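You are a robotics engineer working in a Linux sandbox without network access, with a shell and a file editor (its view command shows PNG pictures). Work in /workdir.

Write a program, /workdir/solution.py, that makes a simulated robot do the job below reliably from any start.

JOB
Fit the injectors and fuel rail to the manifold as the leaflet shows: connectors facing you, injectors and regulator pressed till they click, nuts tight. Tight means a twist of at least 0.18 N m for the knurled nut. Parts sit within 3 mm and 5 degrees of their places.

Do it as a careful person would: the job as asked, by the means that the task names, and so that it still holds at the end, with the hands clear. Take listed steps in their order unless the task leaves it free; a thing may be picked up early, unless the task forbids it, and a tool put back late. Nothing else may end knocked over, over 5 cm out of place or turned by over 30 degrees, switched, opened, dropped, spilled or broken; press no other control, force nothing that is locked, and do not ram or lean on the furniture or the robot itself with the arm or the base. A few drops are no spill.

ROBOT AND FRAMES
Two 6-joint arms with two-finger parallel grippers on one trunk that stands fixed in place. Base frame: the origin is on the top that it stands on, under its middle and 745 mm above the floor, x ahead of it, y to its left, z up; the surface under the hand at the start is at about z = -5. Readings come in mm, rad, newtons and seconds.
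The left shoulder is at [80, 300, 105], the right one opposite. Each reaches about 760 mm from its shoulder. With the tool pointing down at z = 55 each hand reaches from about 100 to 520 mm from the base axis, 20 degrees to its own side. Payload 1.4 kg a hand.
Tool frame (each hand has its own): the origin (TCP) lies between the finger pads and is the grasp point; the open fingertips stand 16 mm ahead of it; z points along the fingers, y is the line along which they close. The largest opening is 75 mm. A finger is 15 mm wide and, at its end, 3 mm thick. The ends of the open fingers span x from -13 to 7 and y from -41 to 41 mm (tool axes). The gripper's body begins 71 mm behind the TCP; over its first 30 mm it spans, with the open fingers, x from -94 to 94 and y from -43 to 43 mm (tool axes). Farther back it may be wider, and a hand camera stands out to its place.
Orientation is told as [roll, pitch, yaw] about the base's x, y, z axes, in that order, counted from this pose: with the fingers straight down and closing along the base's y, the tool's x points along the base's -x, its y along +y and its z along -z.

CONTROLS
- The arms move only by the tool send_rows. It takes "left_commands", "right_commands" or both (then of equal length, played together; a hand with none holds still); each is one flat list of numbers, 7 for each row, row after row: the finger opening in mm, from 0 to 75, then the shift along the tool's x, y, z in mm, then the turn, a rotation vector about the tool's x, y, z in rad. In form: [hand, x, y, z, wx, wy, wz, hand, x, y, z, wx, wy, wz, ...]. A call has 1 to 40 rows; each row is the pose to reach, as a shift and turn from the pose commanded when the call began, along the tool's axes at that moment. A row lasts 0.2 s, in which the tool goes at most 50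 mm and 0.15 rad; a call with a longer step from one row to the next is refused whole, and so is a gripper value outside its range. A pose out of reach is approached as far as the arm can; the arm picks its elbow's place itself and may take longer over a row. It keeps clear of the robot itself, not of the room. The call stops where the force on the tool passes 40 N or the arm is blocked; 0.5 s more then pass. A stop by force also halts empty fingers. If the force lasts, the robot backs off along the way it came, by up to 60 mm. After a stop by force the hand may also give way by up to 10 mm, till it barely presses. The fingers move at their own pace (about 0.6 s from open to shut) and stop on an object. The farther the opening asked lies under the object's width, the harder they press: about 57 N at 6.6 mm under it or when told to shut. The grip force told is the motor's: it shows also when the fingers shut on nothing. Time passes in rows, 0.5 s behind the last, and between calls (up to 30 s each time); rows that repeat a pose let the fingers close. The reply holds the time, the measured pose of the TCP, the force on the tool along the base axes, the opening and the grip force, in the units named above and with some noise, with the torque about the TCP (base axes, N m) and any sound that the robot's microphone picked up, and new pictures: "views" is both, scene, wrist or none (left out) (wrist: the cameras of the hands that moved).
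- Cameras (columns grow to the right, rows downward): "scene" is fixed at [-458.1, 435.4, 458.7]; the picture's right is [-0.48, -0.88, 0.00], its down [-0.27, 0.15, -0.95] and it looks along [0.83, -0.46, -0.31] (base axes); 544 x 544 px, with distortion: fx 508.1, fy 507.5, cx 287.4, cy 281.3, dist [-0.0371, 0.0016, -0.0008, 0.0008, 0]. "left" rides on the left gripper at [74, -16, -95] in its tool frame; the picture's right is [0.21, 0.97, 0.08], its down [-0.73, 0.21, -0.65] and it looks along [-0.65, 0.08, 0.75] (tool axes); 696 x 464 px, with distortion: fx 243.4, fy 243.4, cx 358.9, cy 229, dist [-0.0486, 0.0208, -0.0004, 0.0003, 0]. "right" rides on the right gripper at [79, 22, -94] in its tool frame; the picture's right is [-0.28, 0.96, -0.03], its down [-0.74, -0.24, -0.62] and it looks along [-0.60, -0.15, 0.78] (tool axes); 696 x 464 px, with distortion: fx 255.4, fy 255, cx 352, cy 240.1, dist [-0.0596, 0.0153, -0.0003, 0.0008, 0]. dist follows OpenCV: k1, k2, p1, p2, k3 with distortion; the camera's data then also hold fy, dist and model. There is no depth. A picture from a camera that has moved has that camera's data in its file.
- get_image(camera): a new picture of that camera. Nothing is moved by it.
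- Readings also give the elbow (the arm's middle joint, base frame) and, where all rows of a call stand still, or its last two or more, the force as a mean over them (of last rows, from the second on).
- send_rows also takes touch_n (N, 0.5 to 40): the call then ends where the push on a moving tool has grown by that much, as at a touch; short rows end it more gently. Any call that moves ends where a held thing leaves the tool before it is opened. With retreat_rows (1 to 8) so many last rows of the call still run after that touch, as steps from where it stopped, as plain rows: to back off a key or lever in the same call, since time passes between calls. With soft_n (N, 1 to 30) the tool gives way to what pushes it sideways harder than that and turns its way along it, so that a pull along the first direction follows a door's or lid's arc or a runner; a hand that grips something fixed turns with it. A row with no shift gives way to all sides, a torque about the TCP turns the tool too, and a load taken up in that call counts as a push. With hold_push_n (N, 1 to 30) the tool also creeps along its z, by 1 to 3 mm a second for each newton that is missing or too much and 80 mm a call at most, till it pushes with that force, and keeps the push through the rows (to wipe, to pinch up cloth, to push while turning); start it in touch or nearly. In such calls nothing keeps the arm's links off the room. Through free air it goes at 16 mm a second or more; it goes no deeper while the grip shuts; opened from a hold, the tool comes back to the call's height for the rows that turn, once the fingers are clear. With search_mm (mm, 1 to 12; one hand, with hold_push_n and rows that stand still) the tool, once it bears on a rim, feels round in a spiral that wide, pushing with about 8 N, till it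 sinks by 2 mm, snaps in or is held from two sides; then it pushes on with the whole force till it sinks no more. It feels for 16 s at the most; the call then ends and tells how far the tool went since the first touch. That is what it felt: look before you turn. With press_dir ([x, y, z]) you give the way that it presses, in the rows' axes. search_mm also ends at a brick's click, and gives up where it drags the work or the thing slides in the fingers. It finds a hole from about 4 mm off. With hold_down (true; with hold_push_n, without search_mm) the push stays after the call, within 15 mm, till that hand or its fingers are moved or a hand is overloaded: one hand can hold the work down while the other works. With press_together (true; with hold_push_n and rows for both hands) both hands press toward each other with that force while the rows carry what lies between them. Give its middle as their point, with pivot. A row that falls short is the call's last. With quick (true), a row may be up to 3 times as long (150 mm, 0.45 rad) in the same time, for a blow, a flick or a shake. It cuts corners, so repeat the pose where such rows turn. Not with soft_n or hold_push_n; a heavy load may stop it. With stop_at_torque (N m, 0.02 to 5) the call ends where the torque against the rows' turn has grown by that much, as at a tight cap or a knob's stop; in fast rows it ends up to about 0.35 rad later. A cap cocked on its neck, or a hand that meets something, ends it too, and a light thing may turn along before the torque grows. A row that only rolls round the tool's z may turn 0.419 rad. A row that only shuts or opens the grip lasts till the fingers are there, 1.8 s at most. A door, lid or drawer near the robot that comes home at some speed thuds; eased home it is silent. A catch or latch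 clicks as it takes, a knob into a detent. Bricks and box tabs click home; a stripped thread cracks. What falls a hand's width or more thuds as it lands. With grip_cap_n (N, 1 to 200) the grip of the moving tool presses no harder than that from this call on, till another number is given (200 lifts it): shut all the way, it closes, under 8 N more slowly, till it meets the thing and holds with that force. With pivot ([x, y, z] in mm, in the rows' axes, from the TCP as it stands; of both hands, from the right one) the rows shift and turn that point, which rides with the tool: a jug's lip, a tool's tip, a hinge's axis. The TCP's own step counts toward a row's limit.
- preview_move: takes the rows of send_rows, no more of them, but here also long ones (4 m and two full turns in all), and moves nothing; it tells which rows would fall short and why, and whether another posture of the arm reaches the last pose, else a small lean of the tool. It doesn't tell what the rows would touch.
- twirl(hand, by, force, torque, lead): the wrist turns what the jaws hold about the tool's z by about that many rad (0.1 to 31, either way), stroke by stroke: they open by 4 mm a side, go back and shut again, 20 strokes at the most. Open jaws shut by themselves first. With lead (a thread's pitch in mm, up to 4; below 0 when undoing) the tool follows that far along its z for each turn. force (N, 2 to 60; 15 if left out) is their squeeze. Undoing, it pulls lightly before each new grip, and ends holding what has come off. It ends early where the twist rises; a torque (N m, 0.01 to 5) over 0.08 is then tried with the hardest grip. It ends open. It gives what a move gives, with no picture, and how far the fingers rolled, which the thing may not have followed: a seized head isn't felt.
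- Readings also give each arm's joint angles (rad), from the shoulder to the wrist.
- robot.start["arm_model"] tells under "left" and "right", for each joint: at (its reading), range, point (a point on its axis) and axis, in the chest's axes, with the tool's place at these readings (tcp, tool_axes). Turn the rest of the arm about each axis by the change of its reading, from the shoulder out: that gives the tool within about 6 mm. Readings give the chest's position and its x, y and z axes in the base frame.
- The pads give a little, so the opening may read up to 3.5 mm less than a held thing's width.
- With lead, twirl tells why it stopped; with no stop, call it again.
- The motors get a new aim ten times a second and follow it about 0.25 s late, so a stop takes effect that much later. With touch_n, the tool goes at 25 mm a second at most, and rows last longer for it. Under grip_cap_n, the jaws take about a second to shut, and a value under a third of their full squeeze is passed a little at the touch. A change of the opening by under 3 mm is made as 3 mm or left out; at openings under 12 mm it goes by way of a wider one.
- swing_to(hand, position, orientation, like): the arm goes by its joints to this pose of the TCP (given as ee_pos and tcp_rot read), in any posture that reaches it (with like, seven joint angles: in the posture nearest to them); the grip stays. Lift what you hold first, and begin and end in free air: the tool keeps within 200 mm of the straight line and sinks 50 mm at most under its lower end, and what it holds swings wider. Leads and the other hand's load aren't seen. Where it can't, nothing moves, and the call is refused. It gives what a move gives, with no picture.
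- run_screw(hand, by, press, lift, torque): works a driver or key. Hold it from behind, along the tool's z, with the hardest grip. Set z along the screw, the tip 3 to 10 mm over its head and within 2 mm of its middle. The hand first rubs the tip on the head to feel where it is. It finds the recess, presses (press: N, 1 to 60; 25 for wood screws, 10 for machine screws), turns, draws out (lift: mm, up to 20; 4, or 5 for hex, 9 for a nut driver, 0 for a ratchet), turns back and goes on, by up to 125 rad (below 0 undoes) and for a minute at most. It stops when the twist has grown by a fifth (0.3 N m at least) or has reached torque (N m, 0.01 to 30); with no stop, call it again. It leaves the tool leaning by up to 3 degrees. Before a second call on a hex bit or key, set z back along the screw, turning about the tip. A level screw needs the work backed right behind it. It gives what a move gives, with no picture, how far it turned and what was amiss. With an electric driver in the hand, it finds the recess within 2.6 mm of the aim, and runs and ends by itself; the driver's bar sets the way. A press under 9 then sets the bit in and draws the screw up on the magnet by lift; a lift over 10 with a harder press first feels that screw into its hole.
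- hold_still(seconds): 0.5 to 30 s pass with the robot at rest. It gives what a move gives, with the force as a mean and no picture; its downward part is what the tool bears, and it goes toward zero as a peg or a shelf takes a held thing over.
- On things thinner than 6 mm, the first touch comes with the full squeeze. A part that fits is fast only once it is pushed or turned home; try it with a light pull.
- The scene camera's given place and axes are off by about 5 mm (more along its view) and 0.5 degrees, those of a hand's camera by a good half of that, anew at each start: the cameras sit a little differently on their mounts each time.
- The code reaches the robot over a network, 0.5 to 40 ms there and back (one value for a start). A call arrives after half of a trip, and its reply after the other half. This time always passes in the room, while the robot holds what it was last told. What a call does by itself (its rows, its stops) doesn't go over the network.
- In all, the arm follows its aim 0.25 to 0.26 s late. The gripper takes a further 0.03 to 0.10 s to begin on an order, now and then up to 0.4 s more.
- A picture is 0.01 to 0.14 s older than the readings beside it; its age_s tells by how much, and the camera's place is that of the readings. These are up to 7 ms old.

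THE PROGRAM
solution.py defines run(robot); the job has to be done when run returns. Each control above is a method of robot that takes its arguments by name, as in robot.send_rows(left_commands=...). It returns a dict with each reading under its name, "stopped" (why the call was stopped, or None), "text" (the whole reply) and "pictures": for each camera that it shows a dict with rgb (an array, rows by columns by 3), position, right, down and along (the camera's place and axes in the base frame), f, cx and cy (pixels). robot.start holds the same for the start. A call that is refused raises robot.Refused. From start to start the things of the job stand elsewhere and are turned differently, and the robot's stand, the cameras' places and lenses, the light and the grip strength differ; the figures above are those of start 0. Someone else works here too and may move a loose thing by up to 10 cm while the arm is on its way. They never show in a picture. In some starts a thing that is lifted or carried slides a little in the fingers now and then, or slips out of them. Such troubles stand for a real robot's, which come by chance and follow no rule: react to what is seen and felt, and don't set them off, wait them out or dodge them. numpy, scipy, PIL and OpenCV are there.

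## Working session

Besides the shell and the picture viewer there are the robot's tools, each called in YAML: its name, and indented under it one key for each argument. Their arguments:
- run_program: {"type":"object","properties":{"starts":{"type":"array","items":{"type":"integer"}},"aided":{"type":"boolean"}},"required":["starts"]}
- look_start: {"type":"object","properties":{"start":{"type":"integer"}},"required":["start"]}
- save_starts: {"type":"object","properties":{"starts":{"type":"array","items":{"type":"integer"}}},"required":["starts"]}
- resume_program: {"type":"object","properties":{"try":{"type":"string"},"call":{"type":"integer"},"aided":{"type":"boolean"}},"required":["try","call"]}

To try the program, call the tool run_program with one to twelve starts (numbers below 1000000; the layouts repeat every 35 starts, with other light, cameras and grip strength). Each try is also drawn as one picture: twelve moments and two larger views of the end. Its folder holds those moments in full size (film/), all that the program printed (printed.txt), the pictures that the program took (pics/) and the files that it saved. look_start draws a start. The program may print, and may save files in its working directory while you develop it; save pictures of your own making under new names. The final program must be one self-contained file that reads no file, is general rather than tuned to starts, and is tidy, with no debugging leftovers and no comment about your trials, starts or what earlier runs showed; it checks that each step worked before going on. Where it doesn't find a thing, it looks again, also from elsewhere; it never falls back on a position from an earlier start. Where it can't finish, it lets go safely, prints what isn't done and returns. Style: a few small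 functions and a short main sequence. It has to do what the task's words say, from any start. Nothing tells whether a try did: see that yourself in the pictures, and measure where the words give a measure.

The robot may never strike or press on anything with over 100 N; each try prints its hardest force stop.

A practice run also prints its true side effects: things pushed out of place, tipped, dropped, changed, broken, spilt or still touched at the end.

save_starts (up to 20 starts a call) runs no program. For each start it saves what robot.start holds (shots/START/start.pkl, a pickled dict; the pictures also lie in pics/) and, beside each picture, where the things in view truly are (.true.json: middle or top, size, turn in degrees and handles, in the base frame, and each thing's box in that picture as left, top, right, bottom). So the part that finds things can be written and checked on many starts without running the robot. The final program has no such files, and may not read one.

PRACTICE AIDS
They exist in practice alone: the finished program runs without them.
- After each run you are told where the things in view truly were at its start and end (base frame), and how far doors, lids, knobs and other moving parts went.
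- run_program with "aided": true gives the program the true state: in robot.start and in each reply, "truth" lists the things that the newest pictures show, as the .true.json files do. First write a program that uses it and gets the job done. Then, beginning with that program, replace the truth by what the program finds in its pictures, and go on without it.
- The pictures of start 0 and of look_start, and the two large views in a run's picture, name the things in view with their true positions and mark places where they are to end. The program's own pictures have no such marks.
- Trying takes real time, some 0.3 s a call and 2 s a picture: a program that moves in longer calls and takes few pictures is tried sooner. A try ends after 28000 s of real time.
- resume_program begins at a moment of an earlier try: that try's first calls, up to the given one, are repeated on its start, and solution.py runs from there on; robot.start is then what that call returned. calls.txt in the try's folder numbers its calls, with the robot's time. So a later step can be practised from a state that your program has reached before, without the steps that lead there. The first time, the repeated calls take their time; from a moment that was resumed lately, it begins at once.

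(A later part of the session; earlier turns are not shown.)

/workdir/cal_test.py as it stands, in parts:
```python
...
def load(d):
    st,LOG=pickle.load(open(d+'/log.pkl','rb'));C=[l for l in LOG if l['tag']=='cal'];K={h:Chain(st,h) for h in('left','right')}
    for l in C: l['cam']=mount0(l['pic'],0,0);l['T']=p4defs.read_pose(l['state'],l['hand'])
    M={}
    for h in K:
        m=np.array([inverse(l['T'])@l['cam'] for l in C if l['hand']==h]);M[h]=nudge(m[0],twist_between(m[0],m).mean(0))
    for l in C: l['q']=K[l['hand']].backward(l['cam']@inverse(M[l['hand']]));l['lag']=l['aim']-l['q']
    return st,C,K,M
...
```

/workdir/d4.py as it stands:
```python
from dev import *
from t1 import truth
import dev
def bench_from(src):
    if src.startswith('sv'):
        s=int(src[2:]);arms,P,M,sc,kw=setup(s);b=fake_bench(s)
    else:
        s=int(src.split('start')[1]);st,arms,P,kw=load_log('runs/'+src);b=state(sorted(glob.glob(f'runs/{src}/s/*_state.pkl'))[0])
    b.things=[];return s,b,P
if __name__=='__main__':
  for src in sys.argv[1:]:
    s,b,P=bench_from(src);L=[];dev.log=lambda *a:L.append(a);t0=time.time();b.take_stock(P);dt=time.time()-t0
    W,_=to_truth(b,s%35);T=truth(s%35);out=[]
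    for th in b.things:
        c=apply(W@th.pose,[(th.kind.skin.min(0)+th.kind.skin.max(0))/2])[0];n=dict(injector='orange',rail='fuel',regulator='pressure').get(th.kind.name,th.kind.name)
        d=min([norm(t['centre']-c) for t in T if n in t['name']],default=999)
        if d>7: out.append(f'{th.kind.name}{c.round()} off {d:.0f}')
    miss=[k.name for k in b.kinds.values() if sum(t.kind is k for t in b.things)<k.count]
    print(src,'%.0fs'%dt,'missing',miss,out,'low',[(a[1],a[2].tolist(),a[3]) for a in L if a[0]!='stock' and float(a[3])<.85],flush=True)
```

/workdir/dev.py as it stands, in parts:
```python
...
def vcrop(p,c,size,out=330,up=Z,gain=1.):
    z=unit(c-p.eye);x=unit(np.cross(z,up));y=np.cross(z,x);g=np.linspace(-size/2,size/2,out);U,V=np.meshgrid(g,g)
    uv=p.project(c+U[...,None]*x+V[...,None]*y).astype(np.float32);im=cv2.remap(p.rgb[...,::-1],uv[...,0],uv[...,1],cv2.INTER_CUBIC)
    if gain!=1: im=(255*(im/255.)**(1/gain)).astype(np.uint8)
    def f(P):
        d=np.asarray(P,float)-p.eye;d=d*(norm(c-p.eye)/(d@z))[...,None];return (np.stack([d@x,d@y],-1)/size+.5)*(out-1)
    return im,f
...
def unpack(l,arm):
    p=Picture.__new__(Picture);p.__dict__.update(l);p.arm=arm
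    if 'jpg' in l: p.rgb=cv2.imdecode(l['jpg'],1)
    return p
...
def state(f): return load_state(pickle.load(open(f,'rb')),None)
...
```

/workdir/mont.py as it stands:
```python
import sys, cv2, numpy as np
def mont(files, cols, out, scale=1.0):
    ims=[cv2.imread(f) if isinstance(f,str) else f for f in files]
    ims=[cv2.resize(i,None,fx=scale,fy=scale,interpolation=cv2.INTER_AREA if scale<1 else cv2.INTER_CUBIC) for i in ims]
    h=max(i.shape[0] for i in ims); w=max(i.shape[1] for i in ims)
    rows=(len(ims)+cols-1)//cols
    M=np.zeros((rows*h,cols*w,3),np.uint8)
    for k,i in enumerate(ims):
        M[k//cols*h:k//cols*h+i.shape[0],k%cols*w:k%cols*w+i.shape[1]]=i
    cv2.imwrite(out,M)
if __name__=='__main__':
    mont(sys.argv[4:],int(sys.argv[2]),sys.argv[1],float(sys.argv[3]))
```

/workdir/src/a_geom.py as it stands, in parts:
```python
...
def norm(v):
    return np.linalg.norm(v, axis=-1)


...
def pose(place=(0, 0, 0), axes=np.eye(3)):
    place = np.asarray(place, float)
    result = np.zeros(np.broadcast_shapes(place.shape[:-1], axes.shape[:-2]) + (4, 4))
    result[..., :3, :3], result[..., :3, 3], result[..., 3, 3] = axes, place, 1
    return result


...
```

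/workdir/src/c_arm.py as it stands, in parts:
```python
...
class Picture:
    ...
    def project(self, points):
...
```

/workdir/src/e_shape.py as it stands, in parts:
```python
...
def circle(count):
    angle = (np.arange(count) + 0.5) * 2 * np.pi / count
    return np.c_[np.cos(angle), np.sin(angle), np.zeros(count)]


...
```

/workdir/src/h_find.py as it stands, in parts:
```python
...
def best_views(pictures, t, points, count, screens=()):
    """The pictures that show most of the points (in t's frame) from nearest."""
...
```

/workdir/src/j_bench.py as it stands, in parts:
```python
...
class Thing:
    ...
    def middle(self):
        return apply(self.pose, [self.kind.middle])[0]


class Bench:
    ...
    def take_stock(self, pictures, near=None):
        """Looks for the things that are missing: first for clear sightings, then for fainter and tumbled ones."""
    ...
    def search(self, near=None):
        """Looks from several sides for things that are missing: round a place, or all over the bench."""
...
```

```bash
cd /workdir && cat dev.py dbg.py pf.py pd.py build.py lg; ls runs | tail -20
```

```text
import os;os.environ.setdefault('OPENBLAS_NUM_THREADS','1')
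import glob,pickle,sys,json,time,os
for _f in sorted(glob.glob('/workdir/src/*.py')): exec(compile(open(_f).read(),_f,'exec'))
from mont import mont
_d=os.getcwd();os.makedirs('/tmp/dev',exist_ok=True);os.chdir('/tmp/dev');exec(compile(open('/workdir/dbg.py').read(),'dbg.py','exec'));os.chdir(_d);OUT=sys.stdout
def snap(*a,**k): pass
np.set_printoptions(suppress=True,linewidth=200,precision=2)
class FakeRobot:
    def __init__(s,st): s.start=st
def load_log(d):
    st,LOG,kw=pickle.load(open(d if d.endswith('pkl') else d+'/log.pkl','rb'));arms={}
    for h in('left','right'):
        a=Arm.__new__(Arm);Chain.__init__(a,st,h);a.name=h;a.reply=st;a.part=a.grip=None;a.opening=0;a.hear(st);a.home=a.motors;a.shunned=[];arms[h]=a
    P=[]
    for l in LOG:
        p=unpack(l,arms[l['hand']]);p.arm.told_mount=l['told_mount'];p.arm.assume(np.r_[l['errors'],[0]*3][:30]);p.arm.foot=l.get('foot',p.arm.foot);p.arm.gains=l.get('gains');P.append(p)
    return st,arms,P,kw
def vcrop(p,c,size,out=330,up=Z,gain=1.):
    z=unit(c-p.eye);x=unit(np.cross(z,up));y=np.cross(z,x);g=np.linspace(-size/2,size/2,out);U,V=np.meshgrid(g,g)
    uv=p.project(c+U[...,None]*x+V[...,None]*y).astype(np.float32);im=cv2.remap(p.rgb[...,::-1],uv[...,0],uv[...,1],cv2.INTER_CUBIC)
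    if gain!=1: im=(255*(im/255.)**(1/gain)).astype(np.uint8)
    def f(P):
        d=np.asarray(P,float)-p.eye;d=d*(norm(c-p.eye)/(d@z))[...,None];return (np.stack([d@x,d@y],-1)/size+.5)*(out-1)
    return im,f
def dline(im,a,b,col): cv2.line(im,tuple((np.clip(a,-2e3,2e3)*16).astype(int)),tuple((np.clip(b,-2e3,2e3)*16).astype(int)),col,1,cv2.LINE_AA,4)
def wire(im,f,shape,T,col):
    for c in shape.solids:
        h=ConvexHull(c);uv=f(apply(T,c))
        for k,s in enumerate(h.simplices):
            for m,nb in enumerate(h.neighbors[k]):
                if nb>k and h.equations[k,:3]@h.equations[nb,:3]<.9: a,b=np.delete(s,m);dline(im,uv[a],uv[b],col)
def show(shape,t,views,size=110,out=260,screens=(),gain=1.2,c=None):
    ims=[];c=apply(t,[np.vstack(shape.solids).mean(0)])[0] if c is None else c
    for p in views:
        im,f=vcrop(p,c,size,out,up=Z+.01*X,gain=gain);w=outline(shape,t,p,screens)[0]
        for u in f(w): cv2.circle(im,tuple((u*16).astype(int)),12,(255,0,255),-1,cv2.LINE_AA,4)
        ims.append(im)
    return ims
def setup(s):
    st,arms,P,kw=load_log(f'sv/{s}.pkl');P=[p for p in P if p.tag=='cal'];M,sc=pickle.load(open(f'sv/m{s}.pkl','rb'));balance_colours(arms.values(),P,M,sc)
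    return arms,P,M,sc,kw
def plot(series,w=390,h=260,lim=None,title=''):
    im=np.full((h,w,3),255,np.uint8);lo,hi=lim or (min(np.nanmin(s) for s in series),max(np.nanmax(s) for s in series));hi+=1e-9
    for s,c in zip(series,[(0,0,0),(0,0,220),(0,160,0),(220,0,0),(200,0,200),(0,160,200)]):
        p=np.c_[np.linspace(5,w-5,len(s)),h-8-(np.array(s)-lo)/(hi-lo)*(h-28)];cv2.polylines(im,[(p*16).astype(np.int32)],False,c,1,cv2.LINE_AA,4)
    cv2.putText(im,'%s %.2f..%.2f'%(title,lo,hi),(4,14),0,.45,(0,0,0),1,cv2.LINE_AA);im[-1]=im[:,-1]=0;return im
def unpack(l,arm):
    p=Picture.__new__(Picture);p.__dict__.update(l);p.arm=arm
    if 'jpg' in l: p.rgb=cv2.imdecode(l['jpg'],1)
    return p
def fake_bench(s):
    arms,P,M,sc,kw=setup(s);b=Bench.__new__(Bench);b.arms=list(arms.values());b.manifold,b.scale=M,sc;b.kinds=make_kinds(sc);b.block=MANIFOLD.moved(scale=sc)
    b.fixed=[b.block.moved(M),find_leaflet(kw['pts'],M),find_neighbours(P),TRUNK];b.things=[Thing(b.kinds[n],t) for n,f in pickle.load(open(f'sv/f{s}.pkl','rb')).items() for t in f]
    for a in b.arms: a.aim=a.motors=PARK.copy();a.aim_known=True;a.bias=np.zeros(6);a.reply={a.name+'_gripper_width':0.}
    return b
def load_snap(f,b):
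    n,t,L=pickle.load(open(f,'rb'));return b.kinds[n],t,[unpack(l,[a for a in b.arms if a.name==l['hand']][0]) for l in L]
def state(f): return load_state(pickle.load(open(f,'rb')),None)
def to_truth(b,s):
    from t1 import truth
    A=[];B=[];T=truth(s)
    for th in b.things:
        if th.kind.name in('seal','nut','spacer'):
            c=apply(th.pose,[(th.kind.skin.min(0)+th.kind.skin.max(0))/2])[0];L=[t['centre'] for t in T if th.kind.name in t['name']]
            u=min(L,key=lambda u:norm(u-c))
            if norm(u-c)<45: A.append(c);B.append(u)
    A=np.array(A);B=np.array(B);R=Rotation.align_vectors(B-B.mean(0),A-A.mean(0))[0].as_matrix();W=pose(B.mean(0)-R@A.mean(0),R);return W,apply(W,A)-B
def snaps(run,tag,name):
    S=sorted(glob.glob(f'runs/{run}/s/*_state.pkl'));cache={}
    for f in sorted(glob.glob(f'runs/{run}/s/*_{tag}.pkl')):
        c=int(os.path.basename(f)[:4])
        if pickle.load(open(f,'rb'))[0]!=name: continue
        g=([s for s in S if int(os.path.basename(s)[:4])<=c] or S)[-1 if any(int(os.path.basename(s)[:4])<=c for s in S) else 0]
        if g not in cache: cache={g:state(g)}
        b=cache[g];yield (c,b,*load_snap(f,b))
make_kinds=functools.lru_cache(maxsize=None)(make_kinds)
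def pic_calls(run):
    C=[int(l.split()[0]) for l in open(f'runs/{run}/calls.txt') if 'get_image' in l]
    F=[f for f in sorted(glob.glob(f'runs/{run}/pics/*.png'),key=lambda f:int(os.path.basename(f).split('_')[0])) if not os.path.basename(f).startswith('000')]
    return C,F
def raw_pic(f,arms,width=0.):
    shot=json.load(open(f[:-3]+'json'));shot['rgb']=cv2.imread(f)[...,::-1].copy();a=[a for a in arms if a.name in f][0]
    r=a.reply;a.reply={a.name+'_gripper_width':width};p=Picture(a,shot);a.reply=r;p.lag=0*p.lag;p.locate();return p

import pickle,time,os,base64,zlib,traceback
OUT=open('out.txt','w');CALLS=[0,0.0];T0=time.time();NS=[0];os.makedirs('s',exist_ok=True)
import collections
def log(*a): print('%d %.0f'%tuple(CALLS),*a,file=OUT,flush=True)
np.set_printoptions(suppress=True,linewidth=200,precision=2)
def slim(r): return {k:v for k,v in r.items() if k!='pictures'}
def pack(p,tag='',**kw): return dict(tag=tag,hand=p.arm.name,errors=p.arm.errors.copy(),foot=p.arm.foot,told_mount=p.arm.told_mount,gains=getattr(p.arm,'gains',None),jpg=cv2.imencode('.jpg',p.rgb,[1,97,cv2.IMWRITE_JPEG_SAMPLING_FACTOR,cv2.IMWRITE_JPEG_SAMPLING_FACTOR_444])[1],**{k:v for k,v in p.__dict__.items() if k in('opening','lens','distortion','motors','lag','pose','tool','joints')},**kw)
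LOG=[]
def keep(p,tag,**kw): LOG.append(pack(p,tag,**kw));return p
def dump(robot,**kw): pickle.dump((slim(robot.start),LOG,kw),open('log.pkl','wb'))
def vcrop(p,c,size,out=330,up=Z,gain=1.):
    z=unit(c-p.eye);x=unit(np.cross(z,up));y=np.cross(z,x);g=np.linspace(-size/2,size/2,out);U,V=np.meshgrid(g,g)
    uv=p.project(c+U[...,None]*x+V[...,None]*y).astype(np.float32);im=cv2.remap(p.rgb[...,::-1],uv[...,0],uv[...,1],cv2.INTER_CUBIC)
    if gain!=1: im=(255*(im/255.)**(1/gain)).astype(np.uint8)
    def f(P):
        d=np.asarray(P,float)-p.eye;d=d*(norm(c-p.eye)/(d@z))[...,None];return (np.stack([d@x,d@y],-1)/size+.5)*(out-1)
    return im,f
def snap(tag,kind,t,pictures,screens=()):
    ims=[];c=apply(t,[(kind.skin.min(0)+kind.skin.max(0))/2])[0]
    for p in pictures[:4]:
        im,f=vcrop(p,c,2*kind.radius+40,520 if kind.name=='rail' else 260,up=Z+.01*X,gain=1.2)
        for u in f(outline(kind.shape,t,p,screens)[0]): cv2.circle(im,tuple((np.clip(u,-999,999)*16).astype(int)),10,(255,0,255),-1,cv2.LINE_AA,4)
        cv2.putText(im,'%d %s %s'%(CALLS[0],tag,p.arm.name[0]),(3,14),0,.5,(0,255,255),1,cv2.LINE_AA);ims.append(im)
    if ims: cv2.imwrite('s/%04d_%s.jpg'%(CALLS[0],tag),np.hstack(ims))
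    if KEEP: pickle.dump((kind.name,t,[pack(p) for p in pictures]),open('s/%04d_%s.pkl'%(CALLS[0],tag),'wb'))
KEEP=True
STD=('stops so','t:','left_','right_','chest ','left joints','right joints')
class Spy:
    def __init__(s,robot): s.r=robot;s.start=robot.start;s.Refused=robot.Refused;s.truth=[]
    def __getattr__(s,n):
        f=getattr(s.r,n)
        def g(**k):
            try: r=f(**k)
            except s.Refused as e: log('!! refused',n,e);raise
            CALLS[0]+=1;CALLS[1]=r.get('t',CALLS[1]);s.truth=r.get('truth') or s.truth
            x=[l for l in r['text'].split('\n') if l and not l.startswith(STD)]
            if (x or r.get('stopped')) and n!='get_image': log('!!',n,r.get('stopped'),' | '.join(x)[:400])
            return r
        return g
def save_state(b,tag=''):
    S=dict(call=CALLS[0],manifold=b.manifold,scale=b.scale,fixed=[f.solids for f in b.fixed[1:3]],things=[(t.kind.name,{k:v for k,v in t.__dict__.items() if k!='kind'}) for t in b.things],
           arms=[dict({k:v for k,v in a.__dict__.items() if k not in('robot','reply','part')},part=b.things.index(a.part) if a.part else None,reply={k:v for k,v in a.reply.items() if k.startswith(('left_','right_'))}) for a in b.arms])
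    pickle.dump(S,open('s/%04d_state.pkl'%CALLS[0],'wb'));log('== state',tag,'cpu %.0f real %.0f'%(time.process_time(),time.time()-T0))
def load_state(S,robot):
    b=Bench.__new__(Bench);b.manifold,b.scale=S['manifold'],S['scale'];b.kinds=make_kinds(b.scale);b.block=MANIFOLD.moved(scale=b.scale)
    b.fixed=[b.block.moved(b.manifold),*map(Shape,S['fixed']),TRUNK];b.things=[];b.arms=[];b.latest=None;CALLS[0]=S['call']
    for n,d in S['things']: t=Thing(b.kinds[n],d['pose']);t.__dict__.update(d);b.things.append(t)
    for d in S['arms']:
        a=Arm.__new__(Arm);a.shunned=[];a.__dict__.update(d);a.robot=robot;a.part=None if d['part'] is None else b.things[d['part']];b.arms.append(a)
        if robot: a.hear(robot.start)
    return b
def tr(robot,name,near=None):
    L=[t for t in robot.truth if name in t['name']]
    if near is not None: L=sorted(L,key=lambda t:norm(np.array(t['centre'])-near))[:1]
    return [(t['centre'],'tilt',t['tilt'],'yaw',t['yaw'],t['foot_top_z']) for t in L]
def shot(b,tag,c,size=70,arms=None):
    ims=[vcrop(a.look(),c,size,260,up=Z+.01*X,gain=1.2)[0] for a in arms or b.arms];cv2.putText(ims[0],'%d %s'%(CALLS[0],tag),(3,14),0,.5,(0,255,255),1,cv2.LINE_AA);cv2.imwrite('s/%04d_%s.jpg'%(CALLS[0],tag),np.hstack(ims))
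ROBOT=[None]
def begin(robot):
    ROBOT[0]=robot
    if STATE: return load_state(STATE,robot)
    arms=[Arm(robot,n) for n in('left','right')]
    for S in STATES:
        if all(abs(d['told_mount']-a.told_mount).max()<.6 for d,a in zip(S['arms'],arms)):
            for a in arms: a.glide([a.aim-[0,.25,0,0,0,0]],opening=0);a.recall_aim();a.glide([PARK])
            n=CALLS[0];b=load_state(S,robot);CALLS[0]=n
            for a in b.arms: a.hear(arms[1].reply)
            return b
    b=Bench(arms);save_state(b,'survey');dump(robot);LOG.clear();return b
def true(thing,arm=None):
    c=apply(arm.tool@arm.grip,[thing.kind.middle])[0] if arm and arm.part else thing.middle
    return tr(ROBOT[0],dict(injector='orange',rail='fuel',regulator='pressure').get(thing.kind.name,thing.kind.name),c) if ROBOT[0] else ''
def judge(robot,b):
    T={}
    for c in ([-60,60],[-60,-60],[80,0]):
        for a in b.arms:
            b.park(b.other(a));b.view([a],apply(b.site(c,50),60*circle(8)))
            for t in robot.truth: T[(t['name'],*np.round(np.array(t['centre'])/1).tolist())]=t
    for a in b.arms: b.park(a)
    robot.get_image(camera='scene')
    for t in robot.truth: T[(t['name'],*np.round(np.array(t['centre'])/1).tolist())]=t
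    pickle.dump((b.scale,list(T.values())),open('truth.pkl','wb'))
def run(robot):
    robot=Spy(robot);b=None
    try:
        b=begin(robot)
        if CALLS[0]<20 and 'drop_test' in globals(): return drop_test(b)
        for n,sites,f in STEPS:
            for at in sites:
                if not any(t.fitted and t.kind.name==n and offset(b.site(at,0),t.pose)[0]<9 for t in b.things): install(b,n,at,f)
        log('ALLDONE')
    except Exception: log('FAILED',traceback.format_exc()[-500:])
    if b: judge(robot,b)
def drop_test(b):
    R=np.random.default_rng(int(b.scale*1e4))
    for n,at,flip in [('rail',(0,0),0),('nut',STUDS[0],1),('rail',(0,0),-.7),('spacer',STUDS[0],0),('nut',STUDS[1],1),('rail',(0,0),0),('seal',PORTS[1],1),('spacer',STUDS[1],0),('nut',STUDS[0],0),('regulator',SOCKET,0),('nut',STUDS[0],1)]:
        s=SEATS[n];site=b.site(at,s.end);lift=(s.rim-s.end)*b.scale+18;dropped=False;log('TEST',n,flip)
        for _ in range(8):
            th=b.loose(n)[-1]
            try:
                if not dropped:
                    d,arm,hold,tool,goal=plan(b,th,site,lift);take(b,arm,th,hold,tool);arm.rise(R.uniform(5,50))
                    if flip:
                        for k in range(40):
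                            w=flip*arm.held[:3,1] if n=='rail' else 1.2*unit(R.normal(size=3)*[1,1,0])
                            q=arm.joints_for(nudge(arm.tool,[0,0,10,*w]))
                            if arm.margin(q)>.03 and min(clearance(arm,q[None],arm.width,b.solid(arm)))>15: b.travel(arm,q);break
                    arm.play([arm.aim+(R.normal(size=6)*[.02,0,0,0,.1,.1] if n!='rail' else 0)*(arm.margin(arm.joints)>-1)],arm.width+25);dropped=True;arm.play([arm.aim]*2);log('DROP',n,arm.held[:3,3]);arm.play([arm.aim],0)
                else:
                    arm,goal=bring(b,th,site,lift);watch(b,arm);sight(b,arm);log('ARRIVED',n,offset(site,arm.held),true(th,arm))
                    old=th.pose;th.pose=goal;T=Transfer(b,arm,th,goal);G=T.grips
                    for p in free_places(b,th):
                        t=p@inverse(arm.grip)
                        if abs(t[2,1])<.4 and tool_costs(arm,t[None],arm.width,arm.width+13,T.solid,HOVER)[0]<1: th.pose=p;put_down(b,arm,p);break
                    break
            except Mishap as m: recover(b,th,m)
# build.py [probe.py [state.pkl]] -> solution.py ; no args: final (DBG lines stripped)
import os,sys,glob,base64,zlib
s=''.join(open(f).read() for f in sorted(glob.glob('/workdir/src/*.py')))
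if len(sys.argv)==1: s=''.join(l for l in s.splitlines(True) if not l.rstrip().endswith('# DBG'))
else:
    s+=open('/workdir/dbg.py').read()
    s+='STATE=%s\n'%('pickle.loads(zlib.decompress(base64.b64decode(%r)))'%base64.b64encode(zlib.compress(open(sys.argv[2],'rb').read())) if len(sys.argv)>2 else None)
    s+='STATES=[%s]\n'%','.join('pickle.loads(zlib.decompress(base64.b64decode(%r)))'%base64.b64encode(zlib.compress(open(f,'rb').read())) for f in glob.glob('/workdir/st/*.pkl')*(len(sys.argv)==2 and 'FRESH' not in os.environ))
    s+=open(sys.argv[1]).read()
open('/workdir/solution.py','w').write(s);compile(s,'solution.py','exec');print(len(s.splitlines()),'lines')
#!/bin/bash
grep -v 'None stops so far' runs/$1/out.txt | awk -v a=${A:-0} '$1+0>=a || $1+0==0' | grep -E "${2:-MISHAP|!!|Error|Mishap}" | sed -E "s/'//g; s/\.0\b//g; s/ +/ /g; s/\[ /[/g; s/,//g; s/\(the readings.*//; s/; the commanded.*//" | cut -c1-${W:-170} | head -n ${N:-30}
032_start13
032_start2
032_start4
032_start5
033_start0
033_start1
033_start13
033_start2
033_start5
033_start6
033_start7
033_start8
034_start1
034_start10
034_start12
034_start13
034_start2
034_start5
034_start6
034_start8
```

```bash
cd /workdir && A=560 N=60 W=210 ./lg 034_start1 'MISHAP|!!|plan|travel|inspect|grip'
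```

```text
566 886 travel right 3 [-0.31 -0.58 1.91 1.31 1.54 0.04]
575 904 travel left 2 [0.52 0.76 0.96 1.25 1.09 1.71]
578 909 travel right 1 [0.34 -0.21 2.16 0.38 1.41 -0.25]
580 912 inspect injector aside 0.6 height 5.8 tilt 0.5 yaw -98.6 False [([375 -62 81] tilt 0 yaw -177 [35 127])]
581 915 travel left 1 [-0.32 -0.63 1.92 1.28 1.57 -0.02]
583 919 travel right 2 [0.69 0.35 1.25 1.29 1.87 0.86]
591 933 !! send_rows None heard: snap
596 938 travel right 1 [0.71 0.27 1.42 1.11 1.34 -0.52]
599 941 travel left 1 [0.31 0.7 1.38 0.71 0.49 1.15]
601 944 inspect injector aside 0.1 height 0 tilt 0 yaw -0.2 True [([368 -71 75] tilt 0 yaw -79 [29 121])]
601 944 plan injector [142.18 306.79 11.2 ] direct 1.11 right hold 0 pitch 38 [390.88 -147.46 34.49]
602 947 travel left 1 [-0.32 -0.63 1.92 1.28 1.57 -0.02]
604 951 travel right 2 [1.31 0.72 1.37 0.21 1.14 -0.17]
605 954 !! send_rows None right hand out of reach approached as far as the arm can: row 12 (row 12: the arm would meet the other arm; short by 12 mm and 0.017 rad)
605 954 MISHAP the right arm stopped: a row fell short [set_in bring take approach travel glide play check] [([144 318 5] tilt 90 yaw 10 [-6 17])]
605 954 plan injector [142.18 306.79 11.2 ] direct 1.78 right hold 0 pitch 45 [390.88 -147.46 34.49]
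606 956 travel right 1 [1.33 0.81 1.13 0.5 1.17 -0.22]
607 956 !! send_rows None right hand out of reach approached as far as the arm can: row 1 (row 1: the arm would meet the other arm; short by 6 mm and 0.035 rad)
607 956 MISHAP the right arm stopped: a row fell short [set_in bring take approach travel glide play check] [([144 318 5] tilt 90 yaw 10 [-6 17])]
607 956 plan injector [142.18 306.79 11.2 ] direct 2.53 right hold 0 pitch 38 [390.88 -147.46 34.49]
608 958 travel right 1 [1.31 0.71 1.37 0.21 1.14 -0.17]
609 958 !! send_rows None right hand out of reach approached as far as the arm can: row 1 (row 1: the arm would meet the other arm; short by 6 mm and 0.017 rad)
609 958 MISHAP the right arm stopped: a row fell short [set_in bring take approach travel glide play check] [([144 318 5] tilt 90 yaw 10 [-6 17])]
610 959 travel right 2 [-0.31 -0.58 1.91 1.31 1.54 0.04]
612 966 travel left 1 [0.26 -0.04 2.21 1.42 1.52 1.26]
615 970 travel left 2 [-0.37 -0.21 2.29 1.28 1.51 -0.93]
618 976 travel left 2 [-0.09 0. 2.03 1.39 1.69 -1.95]
621 981 travel left 2 [0.88 -0.14 2.2 1.37 1.85 1.35]
624 988 travel left 2 [-0.63 0.2 2.13 1.41 1.22 1.36]
627 994 travel left 3 [-2.09 -0.17 2.21 1.45 1.43 -1.9 ]
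630 1033 travel left 4 [-1.65 -0.27 2.46 1.19 0.93 0.4 ]
633 1041 travel left 4 [-1.54 -0.2 2.21 1.43 1.18 -1.84]
636 1050 travel left 3 [-0.13 -0.08 2.16 1.29 2.03 1.97]
639 1058 travel left 2 [-0.39 -0.07 2.17 0.65 1.5 1.88]
642 1061 travel left 2 [-0.41 -0.24 2.29 0.68 1.45 -0.41]
645 1067 travel left 2 [-0.28 0.24 1.67 1.12 1.71 -1.98]
648 1072 travel left 1 [-0.06 0.46 1.58 0.78 1.95 -1.01]
651 1076 travel left 2 [-0.27 0.6 1.31 0.83 1.69 1.95]
654 1083 travel left 2 [-0.37 0.83 0.93 1.15 1.07 -1.91]
657 1091 travel left 2 [0.65 -0.1 2.25 1.15 1.35 0.67]
660 1097 travel left 2 [0.55 -0.21 2.21 1.36 1.32 -1.65]
663 1105 travel left 2 [1.23 0.37 1.63 1.38 1.75 1.49]
666 1114 travel left 3 [0.14 0.21 1.87 0.87 1.14 1.99]
669 1121 travel left 2 [0.12 0.25 1.8 1.21 0.98 -1.65]
672 1129 travel left 2 [1.08 0.25 1.87 1.17 2.33 0.9 ]
675 1134 travel left 3 [0.19 0.34 1.68 0.71 1.26 -1.17]
678 1140 travel left 2 [0.3 0.66 1.15 1.2 1.57 1.88]
681 1147 travel left 1 [0.39 0.58 1.21 0.92 1.7 1.71]
684 1149 travel left 1 [-0.32 -0.63 1.92 1.28 1.57 -0.02]
686 1154 travel right 1 [0.95 -0.63 2.54 0.93 1.65 -1.68]
689 1161 travel right 2 [1.03 0.03 1.99 1.25 1.6 0.89]
692 1168 travel right 2 [0.92 0.24 1.75 1.43 1.64 -1.93]
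695 1175 travel right 2 [0.16 0.54 1.44 1.44 1.16 0.81]
698 1184 travel right 2 [0.08 0.4 1.58 1.11 1.04 -1.66]
701 1190 travel right 2 [0.75 0.14 1.87 1.2 1.98 1.41]
704 1196 travel right 3 [-0. 0.52 1.61 0.81 0.85 1.95]
707 1203 travel right 2 [0.01 0.75 1.12 0.9 0.88 -1.81]
710 1212 travel right 2 [0.4 0.65 1.18 0.95 1.81 1.67]
713 1219 travel right 2 [-0.29 0.36 1.9 1.5 1.84 -0.44]
716 1225 travel right 2 [-1.64 -0.71 2.52 1.16 1.03 -1.75]
```

```bash
cd /workdir && A=370 N=22 W=250 ./lg 034_start2 'MISHAP|!!|plan|travel|inspect|grip'; grep -h "other arm" runs/03[2-4]_start*/out.txt | cut -c1-260 | head -20
```

```text
371 579 MISHAP the injector has shifted [set_in bring take] [([382 -10 14] tilt 90 yaw 98 [0 28])]
371 579 plan injector [466.85 10.83 16.37] relay 4.23 left hold 1 pitch 82 [268.47 102. 10.24]
372 584 travel left 2 [0.57 0.58 1.35 0.95 1.08 -1.84]
383 595 grip injector width 18.4 of 19.7 43.3 off [-0.58 1.47 0.2 ]
385 597 travel left 2 [0.61 -0.05 2.15 0.82 1.37 0.45]
393 611 plan injector [214.14 115.98 10.11] direct 1.07 right hold 0 pitch 45 [371.94 -68.68 34.38]
394 613 travel left 1 [-0.32 -0.59 1.9 1.31 1.54 0.02]
396 616 travel right 1 [1.48 0.74 1.16 1.35 2.32 1.72]
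401 623 !! send_rows None right hand out of reach approached as far as the arm can: row 1 (row 1: the arm would meet the robots body; short by 5 mm and 0 rad)
401 623 MISHAP the right arm stopped: a row fell short [set_in bring take settle trace play check] [([228 121 7] tilt 90 yaw -101 [-5 19])]
404 626 plan injector [446.28 110.72 9.6 ] direct 1.34 left hold 0 pitch 45 [371.94 -68.68 34.38]
405 628 travel right 1 [-0.24 -0.56 1.89 1.34 1.63 0.02]
407 632 travel left 1 [0.18 0.65 1.32 1.2 0.78 -1.55]
417 644 grip injector width 11 of 12.4 41.4 off [0.6 -1.35 -0.81]
419 647 travel left 2 [1.18 0.64 1.16 1.2 2.33 -1.76]
427 658 travel right 1 [-0.15 -0.25 2.44 0.44 0.49 0.39]
438 668 travel right 1 [-0.24 -0.56 1.89 1.34 1.63 0.02]
447 682 travel left 2 [1.11 0.54 1.34 1.2 1.79 -1.06]
450 686 travel right 1 [0.21 0.01 1.98 0.69 1.08 0.27]
452 688 inspect injector aside 0.1 height 5.6 tilt 1.2 yaw -91.5 False [([374 -61 82] tilt 1 yaw -175 [36 128])]
453 691 travel left 1 [-0.32 -0.59 1.9 1.31 1.54 0.02]
455 697 travel right 2 [0.68 0.34 1.27 1.26 1.82 0.69]
517 879 !! send_rows None left hand out of reach, approached as far as the arm can: row 2 (row 2: the arm would meet the other arm; short by 4.0 mm and 0.0 rad)
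520 882 !! send_rows None left hand out of reach, approached as far as the arm can: row 1 (row 1: the arm would meet the other arm; short by 4.0 mm and 0.0 rad)
523 884 !! send_rows None left hand out of reach, approached as far as the arm can: row 1 (row 1: the arm would meet the other arm; short by 3.0 mm and 0.0 rad)
528 888 !! send_rows None left hand out of reach, approached as far as the arm can: row 1 (row 1: the arm would meet the other arm; short by 4.0 mm and 0.0 rad)
531 891 !! send_rows None left hand out of reach, approached as far as the arm can: row 1 (row 1: the arm would meet the other arm; short by 5.0 mm and 0.0 rad)
534 893 !! send_rows None left hand out of reach, approached as far as the arm can: row 1 (row 1: the arm would meet the other arm; short by 4.0 mm and 0.0 rad)
537 896 !! send_rows None left hand out of reach, approached as far as the arm can: row 1 (row 1: the arm would meet the other arm; short by 5.0 mm and 0.0 rad)
540 898 !! send_rows None left hand out of reach, approached as far as the arm can: row 1 (row 1: the arm would meet the other arm; short by 5.0 mm and 0.0 rad)
543 900 !! send_rows None left hand out of reach, approached as far as the arm can: row 1 (row 1: the arm would meet the other arm; short by 4.0 mm and 0.0 rad)
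546 903 !! send_rows None left hand out of reach, approached as far as the arm can: row 1 (row 1: the arm would meet the other arm; short by 4.0 mm and 0.0 rad)
549 905 !! send_rows None left hand out of reach, approached as far as the arm can: row 1 (row 1: the arm would meet the other arm; short by 5.0 mm and 0.0 rad)
552 908 !! send_rows None left hand out of reach, approached as far as the arm can: row 1 (row 1: the arm would meet the other arm; short by 5.0 mm and 0.0 rad)
555 910 !! send_rows None left hand out of reach, approached as far as the arm can: row 1 (row 1: the arm would meet the other arm; short by 5.0 mm and 0.0 rad)
558 913 !! send_rows None left hand out of reach, approached as far as the arm can: row 1 (row 1: the arm would meet the other arm; short by 4.0 mm and 0.0 rad)
561 915 !! send_rows None left hand out of reach, approached as far as the arm can: row 1 (row 1: the arm would meet the other arm; short by 4.0 mm and 0.0 rad)
564 918 !! send_rows None left hand out of reach, approached as far as the arm can: row 1 (row 1: the arm would meet the other arm; short by 4.0 mm and 0.0 rad)
567 920 !! send_rows None left hand out of reach, approached as far as the arm can: row 1 (row 1: the arm would meet the other arm; short by 4.0 mm and 0.0 rad)
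570 922 !! send_rows None left hand out of reach, approached as far as the arm can: row 1 (row 1: the arm would meet the other arm; short by 5.0 mm and 0.0 rad)
573 925 !! send_rows None left hand out of reach, approached as far as the arm can: row 1 (row 1: the arm would meet the other arm; short by 5.0 mm and 0.0 rad)
576 927 !! send_rows None left hand out of reach, approached as far as the arm can: row 1 (row 1: the arm would meet the other arm; short by 5.0 mm and 0.0 rad)
```

```bash
cd /workdir && ls -la runs/034_start*/s/*_search.pkl | awk '{print $5,$9}'; for s in 1 2 5 6 8 10 12 13; do echo "== $s"; N=70 W=150 ./lg 034_start$s 'MISHAP|TEST|DROP' | sed -E 's/\[(set_in|bring|inspect|take|plan|click_in)[a-z_ ]*\]//'; done
```

```text
817133 runs/034_start1/s/0629_search.pkl
4657133 runs/034_start1/s/0739_search.pkl
867503 runs/034_start1/s/0782_search.pkl
902740 runs/034_start10/s/0274_search.pkl
1014698 runs/034_start12/s/0095_search.pkl
330763 runs/034_start12/s/0233_search.pkl
995402 runs/034_start5/s/0045_search.pkl
993423 runs/034_start5/s/0117_search.pkl
1034084 runs/034_start5/s/0231_search.pkl
822627 runs/034_start5/s/0307_search.pkl
5161417 runs/034_start5/s/0420_search.pkl
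1024016 runs/034_start5/s/0495_search.pkl
5239714 runs/034_start5/s/0605_search.pkl
973524 runs/034_start5/s/0649_search.pkl
5114915 runs/034_start5/s/0759_search.pkl
952896 runs/034_start6/s/0045_search.pkl
5234862 runs/034_start6/s/0157_search.pkl
939169 runs/034_start6/s/0207_search.pkl
813015 runs/034_start6/s/0251_search.pkl
967062 runs/034_start6/s/0293_search.pkl
982165 runs/034_start6/s/0311_search.pkl
5155871 runs/034_start6/s/0422_search.pkl
738053 runs/034_start6/s/0499_search.pkl
972351 runs/034_start6/s/0572_search.pkl
958417 runs/034_start6/s/0645_search.pkl
968471 runs/034_start6/s/0716_search.pkl
937559 runs/034_start6/s/0786_search.pkl
1001647 runs/034_start6/s/0804_search.pkl
5236777 runs/034_start6/s/0916_search.pkl
781811 runs/034_start8/s/0051_search.pkl
1063052 runs/034_start8/s/0071_search.pkl
5288735 runs/034_start8/s/0181_search.pkl
1011130 runs/034_start8/s/0238_search.pkl
1048226 runs/034_start8/s/0278_search.pkl
780249 runs/034_start8/s/0355_search.pkl
776731 runs/034_start8/s/0401_search.pkl
843087 runs/034_start8/s/0478_search.pkl
5288485 runs/034_start8/s/0590_search.pkl
1074319 runs/034_start8/s/0645_search.pkl
992170 runs/034_start8/s/0666_search.pkl
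5380648 runs/034_start8/s/0776_search.pkl
== 1
605 954 MISHAP the right arm stopped: a row fell short  [([144 318 5] tilt 90 yaw 10 [-6 17])]
607 956 MISHAP the right arm stopped: a row fell short  [([144 318 5] tilt 90 yaw 10 [-6 17])]
609 958 MISHAP the right arm stopped: a row fell short  [([144 318 5] tilt 90 yaw 10 [-6 17])]
741 1282 MISHAP the right arm stopped: a row fell short  [([144 318 5] tilt 90 yaw 10 [-6 17])]
743 1284 MISHAP the right arm stopped: a row fell short  [([144 318 5] tilt 90 yaw 10 [-6 17])]
759 1312 MISHAP the left arm stopped: stopped in row 11 (left hand): the held thing left the tool
904 1490 MISHAP the injector doesnt go in  [([336 84 75] tilt 0 yaw -79 [29 121])]
== 2
371 579 MISHAP the injector has shifted  [([382 -10 14] tilt 90 yaw 98 [0 28])]
401 623 MISHAP the right arm stopped: a row fell short  [([228 121 7] tilt 90 yaw -101 [-5 19])]
567 877 MISHAP the injector has shifted  [([382 -10 14] tilt 90 yaw 98 [0 28])]
== 5
6 8 TEST rail 0
21 33 DROP rail [250.6 88.47 73.56]
22 34 MISHAP the left hand has lost its part [play check] [([260 89 18] tilt 0 yaw -113 [-7 43])]
77 131 TEST nut 1
93 154 DROP nut [399.94 427.41 101.3 ]
94 157 MISHAP the left hand has lost its part [play check] [([460 412 1] tilt 180 yaw 139 [-7 9])]
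147 258 MISHAP the nut has shifted  [([336 -304 7] tilt 90 yaw 8 [-10 23])]
152 270 MISHAP the nut has shifted  [([336 -304 7] tilt 90 yaw 8 [-10 23])]
172 308 TEST rail -0.7
176 322 MISHAP the left arm stopped: a row fell short  [([269 141 18] tilt 0 yaw 69 [-7 43])]
207 363 DROP rail [284.35 133.43 43.98]
208 364 MISHAP the left hand has lost its part [play check] [([260 136 18] tilt 0 yaw 75 [-7 43])]
264 466 TEST spacer 0
281 501 DROP spacer [368.26 -114.59 79.39]
282 503 MISHAP the left hand has lost its part [play check] [([379 -153 2] tilt 90 yaw 29 [-11 16])]
473 898 TEST nut 1
477 907 MISHAP the nut is gone  [([450 64 15] tilt 90 yaw 88 [-2 32])]
625 1232 DROP nut [567.83 485.09 85.36]
626 1235 MISHAP the left hand has lost its part [play check] [([563 455 1] tilt 180 yaw 41 [-7 9])]
== 6
6 8 TEST rail 0
21 32 DROP rail [232.96 -176.1 53.16]
22 33 MISHAP the right hand has lost its part [play check] [([189 -181 24] tilt 90 yaw -90 [-3 52])]
187 392 MISHAP the rail was left to rock  [([150 -191 24] tilt 90 yaw -42 [-3 52])]
233 494 MISHAP the rail was left to rock  [([315 367 24] tilt 90 yaw -28 [-3 52])]
273 575 MISHAP the rail was left to rock  [([192 -129 23] tilt 0 yaw -53 [-2 47])]
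293 617 MISHAP no hand can take the rail  [([192 -129 23] tilt 0 yaw -53 [-2 47])]
293 617 MISHAP no hand can take the rail  [([192 -129 23] tilt 0 yaw -53 [-2 47])]
293 617 MISHAP no hand can take the rail  [([192 -129 23] tilt 0 yaw -53 [-2 47])]
457 947 TEST nut 1
474 970 DROP nut [124.7 49.16 103.19]
475 974 MISHAP the right hand has lost its part [play check] [([175 99 6] tilt 0 yaw 42 [-2 14])]
534 1088 TEST rail -0.7
548 1102 DROP rail [226.22 -177.55 82.36]
549 1103 MISHAP the right hand has lost its part [play check] [([218 -180 23] tilt 0 yaw 130 [-2 47])]
606 1205 TEST spacer 0
621 1226 DROP spacer [420.04 -301.66 79.45]
622 1228 MISHAP the right hand has lost its part [play check] [([419 -302 32] tilt 0 yaw 38 [-2 66])]
676 1311 TEST nut 1
692 1329 DROP nut [201.88 -20.71 61.22]
693 1332 MISHAP the right hand has lost its part [play check] [([211 -24 6] tilt 0 yaw -36 [-2 14])]
748 1418 TEST rail 0
762 1432 DROP rail [208.94 -185.44 70.58]
763 1433 MISHAP the right hand has lost its part [play check] [([184 -222 24] tilt 90 yaw -50 [-3 52])]
786 1478 MISHAP no hand can take the rail  [([184 -222 24] tilt 90 yaw -50 [-3 52])]
786 1478 MISHAP no hand can take the rail  [([184 -222 24] tilt 90 yaw -50 [-3 52])]
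786 1478 MISHAP no hand can take the rail  [([184 -222 24] tilt 90 yaw -50 [-3 52])]
== 8
6 8 TEST rail 0
24 36 DROP rail [170.98 -124.55 58.47]
25 37 MISHAP the left hand has lost its part [play check] [([186 -111 25] tilt 0 yaw -67 [0 50])]
51 92 MISHAP no hand can take the rail  [([186 -111 25] tilt 0 yaw -67 [0 50])]
51 92 MISHAP no hand can take the rail  [([186 -111 25] tilt 0 yaw -67 [0 50])]
51 92 MISHAP no hand can take the rail  [([186 -111 25] tilt 0 yaw -67 [0 50])]
216 414 TEST nut 1
220 423 MISHAP the nut is gone  [([223 81 8] tilt 0 yaw -166 [0 16])]
254 486 DROP nut [234.4 92.16 110.3 ]
255 489 MISHAP the left hand has lost its part [play check] [([323 20 8] tilt 180 yaw -65 [0 16])]
307 593 MISHAP the nut has shifted  [([248 -82 14] tilt 90 yaw 44 [-5 32])]
325 626 TEST rail -0.7
329 638 MISHAP the left arm stopped: a row fell short  [([191 -225 25] tilt 0 yaw -88 [0 50])]
375 714 DROP rail [172.15 -221.55 55.73]
376 715 MISHAP the left hand has lost its part [play check] [([187 -214 25] tilt 0 yaw -86 [0 50])]
438 832 TEST spacer 0
454 858 DROP spacer [422.8 -245.31 83.31]
455 860 MISHAP the right hand has lost its part [play check] [([347 -254 9] tilt 90 yaw 118 [-4 22])]
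621 1207 TEST nut 1
627 1218 MISHAP the nut is gone  [([409 -33 52] tilt 180 yaw -13 [44 60])]
648 1282 MISHAP the nut is gone  [([409 -33 52] tilt 180 yaw -13 [44 60])]
== 10
254 430 MISHAP the seal is not where it was put  [([420 -106 47] tilt 0 yaw 87 [41 52])]
== 12
76 128 MISHAP the seal is gone  [([250 263 -4] tilt 0 yaw 55 [-9 1])]
216 366 MISHAP the right arm stopped: stopped in row 5 (right hand): the held thing left the tool
783 1147 MISHAP the injector doesnt go in  [([370 -4 68] tilt 0 yaw -84 [23 113])]
== 13
```

```bash
cd /workdir && cat a15.py a12.py vw.py mont.py ed.py
```

```text
from d4 import *
s,b,P=bench_from(sys.argv[1]);b=state(sorted(glob.glob(f'runs/{sys.argv[1]}/s/*_state.pkl'))[0]);k=b.kinds[sys.argv[2]];c=np.array(eval(sys.argv[3]),float)
b.things=[t for t in b.things if norm(t.middle-c)>25 or t.kind is not k]
scr=b.screens();sol=sum(scr,Shape())
S=tinted_spots(k,P,sol,False,None);d=norm(np.array(S)-c);print(len(S),d.argmin(),d.min(),[f.gap(c,99) for f in b.fixed])
V=best_views(P,pose(c),12*circle(4),7,scr)
w,t=sighting(k,c,V,scr,False,np.random.default_rng(0));print(w,None if t is None else t[:3,3])
t=pose(c*[1,1,0]) if t is None else t
print(k.likeness(t[None],V),fit(k.shape,t,V,k.leeway(t,2.5,False),scr,24,6)[1])
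top=show(k.shape,t,V[:6],130,220,scr);bot=[]
for p in V[:6]:
    l=tint_layer(p,k.tint);p.rgb=np.uint8(np.dstack([l]*3)*100);bot.append(vcrop(p,apply(t,[np.vstack(k.shape.solids).mean(0)])[0],130,220,up=Z+.01*X)[0])
cv2.imwrite('v/a.png',np.vstack([np.hstack(top),np.hstack(bot)]))
from dev import *
run,name,near=sys.argv[1],sys.argv[2],np.array(eval(sys.argv[3]))
st,arms,P,kw=load_log('runs/'+run);rows=[]
for f in sys.argv[4:]:
    b=state(f'runs/{run}/s/{f}_state.pkl');th=min([t for t in b.things if t.kind.name==name],key=lambda t:norm(t.middle-near))
    if not rows: V=best_views(P,pose(th.middle),12*circle(4),5,b.screens(th));c=th.middle
    print(th.middle,th.pose[:3,2],th.pose[:3,0],'local',apply(inverse(b.manifold),[th.middle])[0]/b.scale)
    rows.append(np.hstack(show(th.kind.shape,th.pose,V,150,260,b.screens(th),c=c)))
cv2.imwrite('v/a.png',np.vstack(rows))
# vw.py cols files... -> v/a.png (shelf packing to 1560 px wide)
import sys,cv2,numpy as np
k=float(sys.argv[1]);ims=[cv2.resize(cv2.imread(f),None,fx=k,fy=k,interpolation=cv2.INTER_AREA if k<1 else cv2.INTER_CUBIC) for f in sys.argv[2:]];W=max(1570,max(i.shape[1] for i in ims));x=y=h=0;P=[]
for i in ims:
    if x+i.shape[1]>W: x=0;y+=h+2;h=0
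    P.append((x,y));x+=i.shape[1]+3;h=max(h,i.shape[0])
o=np.zeros((y+h,max(p[0]+i.shape[1] for p,i in zip(P,ims)),3),np.uint8)
for (x,y),i in zip(P,ims): o[y:y+i.shape[0],x:x+i.shape[1]]=i
cv2.imwrite('/workdir/v/a.png',o);print(o.shape)
import sys, cv2, numpy as np
def mont(files, cols, out, scale=1.0):
    ims=[cv2.imread(f) if isinstance(f,str) else f for f in files]
    ims=[cv2.resize(i,None,fx=scale,fy=scale,interpolation=cv2.INTER_AREA if scale<1 else cv2.INTER_CUBIC) for i in ims]
    h=max(i.shape[0] for i in ims); w=max(i.shape[1] for i in ims)
    rows=(len(ims)+cols-1)//cols
    M=np.zeros((rows*h,cols*w,3),np.uint8)
    for k,i in enumerate(ims):
        M[k//cols*h:k//cols*h+i.shape[0],k%cols*w:k%cols*w+i.shape[1]]=i
    cv2.imwrite(out,M)
if __name__=='__main__':
    mont(sys.argv[4:],int(sys.argv[2]),sys.argv[1],float(sys.argv[3]))
def sub(f,a,b):
    import glob
    f=glob.glob('/workdir/src/'+f+'_*')[0] if len(f)==1 else f
    s=open(f).read();assert s.count(a)==1,(f,a,s.count(a));open(f,'w').write(s.replace(a,b))
```

```bash
cd /workdir && cat > s1.py <<'EOF'
from dev import *
import re
def case(run,c):
    near,L=pickle.load(open(f'runs/{run}/s/{c:04d}_search.pkl','rb'))
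    S=[f for f in sorted(glob.glob(f'runs/{run}/s/*_state.pkl')) if int(os.path.basename(f)[:4])<c][-1];b=state(S)
    n=near
    if near is None:
        for f in sorted(glob.glob(f'runs/{run}/s/*_search.pkl'))[::-1]:
            if int(os.path.basename(f)[:4])<c:
                n=pickle.load(open(f,'rb'))[0]
                if n is not None: break
    for a in b.arms:
        if a.part: a.part.pose=a.held;a.part=None
    th=min(b.things,key=lambda t:norm(t.middle-n));b.things.remove(th)
    P=[unpack(l,[a for a in b.arms if a.name==l['hand']][0]) for l in L]
    line=[l for l in open(f'runs/{run}/out.txt') if 'MISHAP' in l and int(l.split()[0])<c][-1]
    m=re.search(r"\(\[(.*?)\], 'tilt', (.*?), 'yaw', (.*?),",line);tr=(np.array(eval(m[1])),float(m[2]),float(m[3])) if m else None
    return b,th,near,P,tr
def cases():
    for f in sorted(glob.glob('runs/*/s/*_search.pkl')): yield f.split('/')[1],int(os.path.basename(f)[:4])
if __name__=='__main__':
    import dev
    C=[(sys.argv[1],int(c)) for c in sys.argv[2:]] if len(sys.argv)>2 else list(cases())[int(sys.argv[1])::2]
    if len(sys.argv)==2: dev.OUT=open('/dev/null','w')
    for run,c in C:
        b,th,near,P,tr=case(run,c)
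        if near is None and len(sys.argv)==2: continue
        n=len(b.things);t0=time.time();b.take_stock(P,near)
        print(run,c,th.kind.name,len(P),None if near is None else near.round(),'true',tr,'found',[(t.kind.name,t.middle.round(),round(57.3*np.arccos(min(1,t.pose[2,2]))),round(57.3*np.arctan2(t.pose[1,1],t.pose[0,1]))) for t in b.things[n:]],'%.0fs'%(time.time()-t0),flush=True)
EOF
(python3 s1.py 0 > /tmp/o0 2>&1 & python3 s1.py 1 > /tmp/o1 2>&1; wait); sort /tmp/o0 /tmp/o1 | sed -E 's/array//g; s/\.0?\b//g; s/[(),]//g; s/\. / /g; s/ +/ /g' | cut -c5-200
```

```text
start1 629 injector 6 [142 307 11.] true [144 318 5.] 90 10 found [] 34s
start1 782 injector 6 [243 184 94.] true [255 226 6.] 91 52 found ['injector' [264 221 11.] 91 -128] 22s
start10 274 seal 6 [ 420 -106 50.] true [ 420 -106 47.] 0 87 found ['seal' [ 420 -107 52.] 8 12] 11s
start12 233 seal 2 [ 71 100 45.] true [ 71 101 -4.] 0 -18 found ['seal' [ 71 100 7.] 0 135] 0s
start12 95 seal 6 [259 211 5.] true [250 263 -4.] 0 55 found ['seal' [249 262 6.] 0 163] 1s
start5 117 nut 6 [391 429 109.] true [460 412 1.] 180 139 found ['nut' [459 411 6.] 178 166] 1s
start5 231 rail 6 [287 144 69.] true [260 136 18.] 0 75 found ['rail' [275 142 23.] 0 -106] 5s
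start5 307 spacer 6 [ 365 -118 115.] true [ 379 -153 2.] 90 29 found [] 14s
start5 45 rail 6 [250 75 99.] true [260 89 18.] 0 -113 found ['rail' [243 85 24.] 1 67] 6s
start5 495 nut 6 [432 160 135.] true [450 64 15.] 90 88 found [] 34s
start5 649 nut 6 [558 485 89.] true [563 455 1.] 180 41 found [] 28s
start6 207 rail 6 [ 185 -180 24.] true [ 150 -191 24.] 90 -42 found ['rail' [ 158 -197 14.] 89 138] 21s
start6 251 rail 6 [325 364 14.] true [315 367 24.] 90 -28 found ['rail' [323 364 15.] 89 152] 25s
start6 293 rail 6 [ 183 -151 24.] true [ 192 -129 23.] 0 -53 found ['rail' [ 468 -150 21.] 1 103] 3s
start6 311 rail 6 [ 468 -150 21.] true [ 192 -129 23.] 0 -53 found [] 14s
start6 45 rail 6 [ 238 -190 77.] true [ 189 -181 24.] 90 -90 found [] 22s
start6 499 nut 5 [121 41 109.] true [175 99 6.] 0 42 found ['nut' [173 98 12.] 1 -101] 1s
start6 572 rail 6 [ 217 -167 106.] true [ 218 -180 23.] 0 130 found ['rail' [ 218 -164 22.] 0 -50] 11s
start6 645 spacer 6 [ 419 -300 111.] true [ 419 -302 32.] 0 38 found ['spacer' [ 417 -302 32.] 0 -118] 1s
start6 716 nut 6 [201 -21 71.] true [211 -24 6.] 0 -36 found ['nut' [209 -23 10.] 1 89] 1s
start6 786 rail 6 [ 223 -193 94.] true [ 184 -222 24.] 90 -50 found ['rail' [ 512 -143 23.] 3 -75] 3s
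start6 804 rail 6 [ 513 -142 23.] true [ 184 -222 24.] 90 -50 found [] 13s
start8 238 nut 6 [304 73 10.] true [223 81 8.] 0 -166 found ['nut' [222 81 10.] 0 -68] 8s
start8 278 nut 6 [229 84 115.] true [323 20 8.] 180 -65 found ['nut' [321 20 6.] 180 -51] 1s
start8 355 rail 6 [ 175 -238 22.] true [ 191 -225 25.] 0 -88 found ['rail' [463 -66 24.] 5 -53] 6s
start8 401 rail 6 [ 175 -239 83.] true [ 187 -214 25.] 0 -86 found ['rail' [ 170 -224 24.] 1 93] 13s
start8 478 spacer 6 [ 421 -246 116.] true [ 347 -254 9.] 90 118 found [] 17s
start8 51 rail 6 [ 180 -142 87.] true [ 186 -111 25.] 0 -67 found ['rail' [466 29 19.] 1 -88] 9s
start8 645 nut 6 [409 52 177.] true [409 -33 52.] 180 -13 found ['nut' [398 224 9.] 0 99] 16s
start8 666 nut 6 [398 225 9.] true [409 -33 52.] 180 -13 found [] 38s
start8 71 rail 6 [466 29 19.] true [ 186 -111 25.] 0 -67 found [] 8s
```

```bash
cd /workdir && cat > s2.py <<'EOF'
from s1 import *
rows=[]
for a in sys.argv[2:]:
    r,c=a.split(':');b,th,near,P,tr=case('034_start'+r if '_' not in r else r,int(c));ims=[]
    for p in (P if len(P)<8 else best_views(P,pose(tr[0]),12*circle(4),6))[:6]:
        if sys.argv[1]=='full':
            im=p.rgb[...,::-1].copy();cv2.circle(im,tuple(p.project(tr[0]).astype(int)),25,(0,0,255),2);ims.append(cv2.resize(im,(261,174),interpolation=cv2.INTER_AREA))
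        else: ims.append(vcrop(p,tr[0]+[0,0,4],float(sys.argv[1]),200,up=Z+.01*X,gain=1.2)[0])
    ims+=[ims[0]*0]*(6-len(ims));rows.append(np.hstack(ims))
cv2.imwrite('v/a.png',np.vstack(rows))
EOF
python3 s2.py full 1:629 5:307 5:495 5:649 6:45 6:293 8:51 8:478
```

```text
(no output)
```

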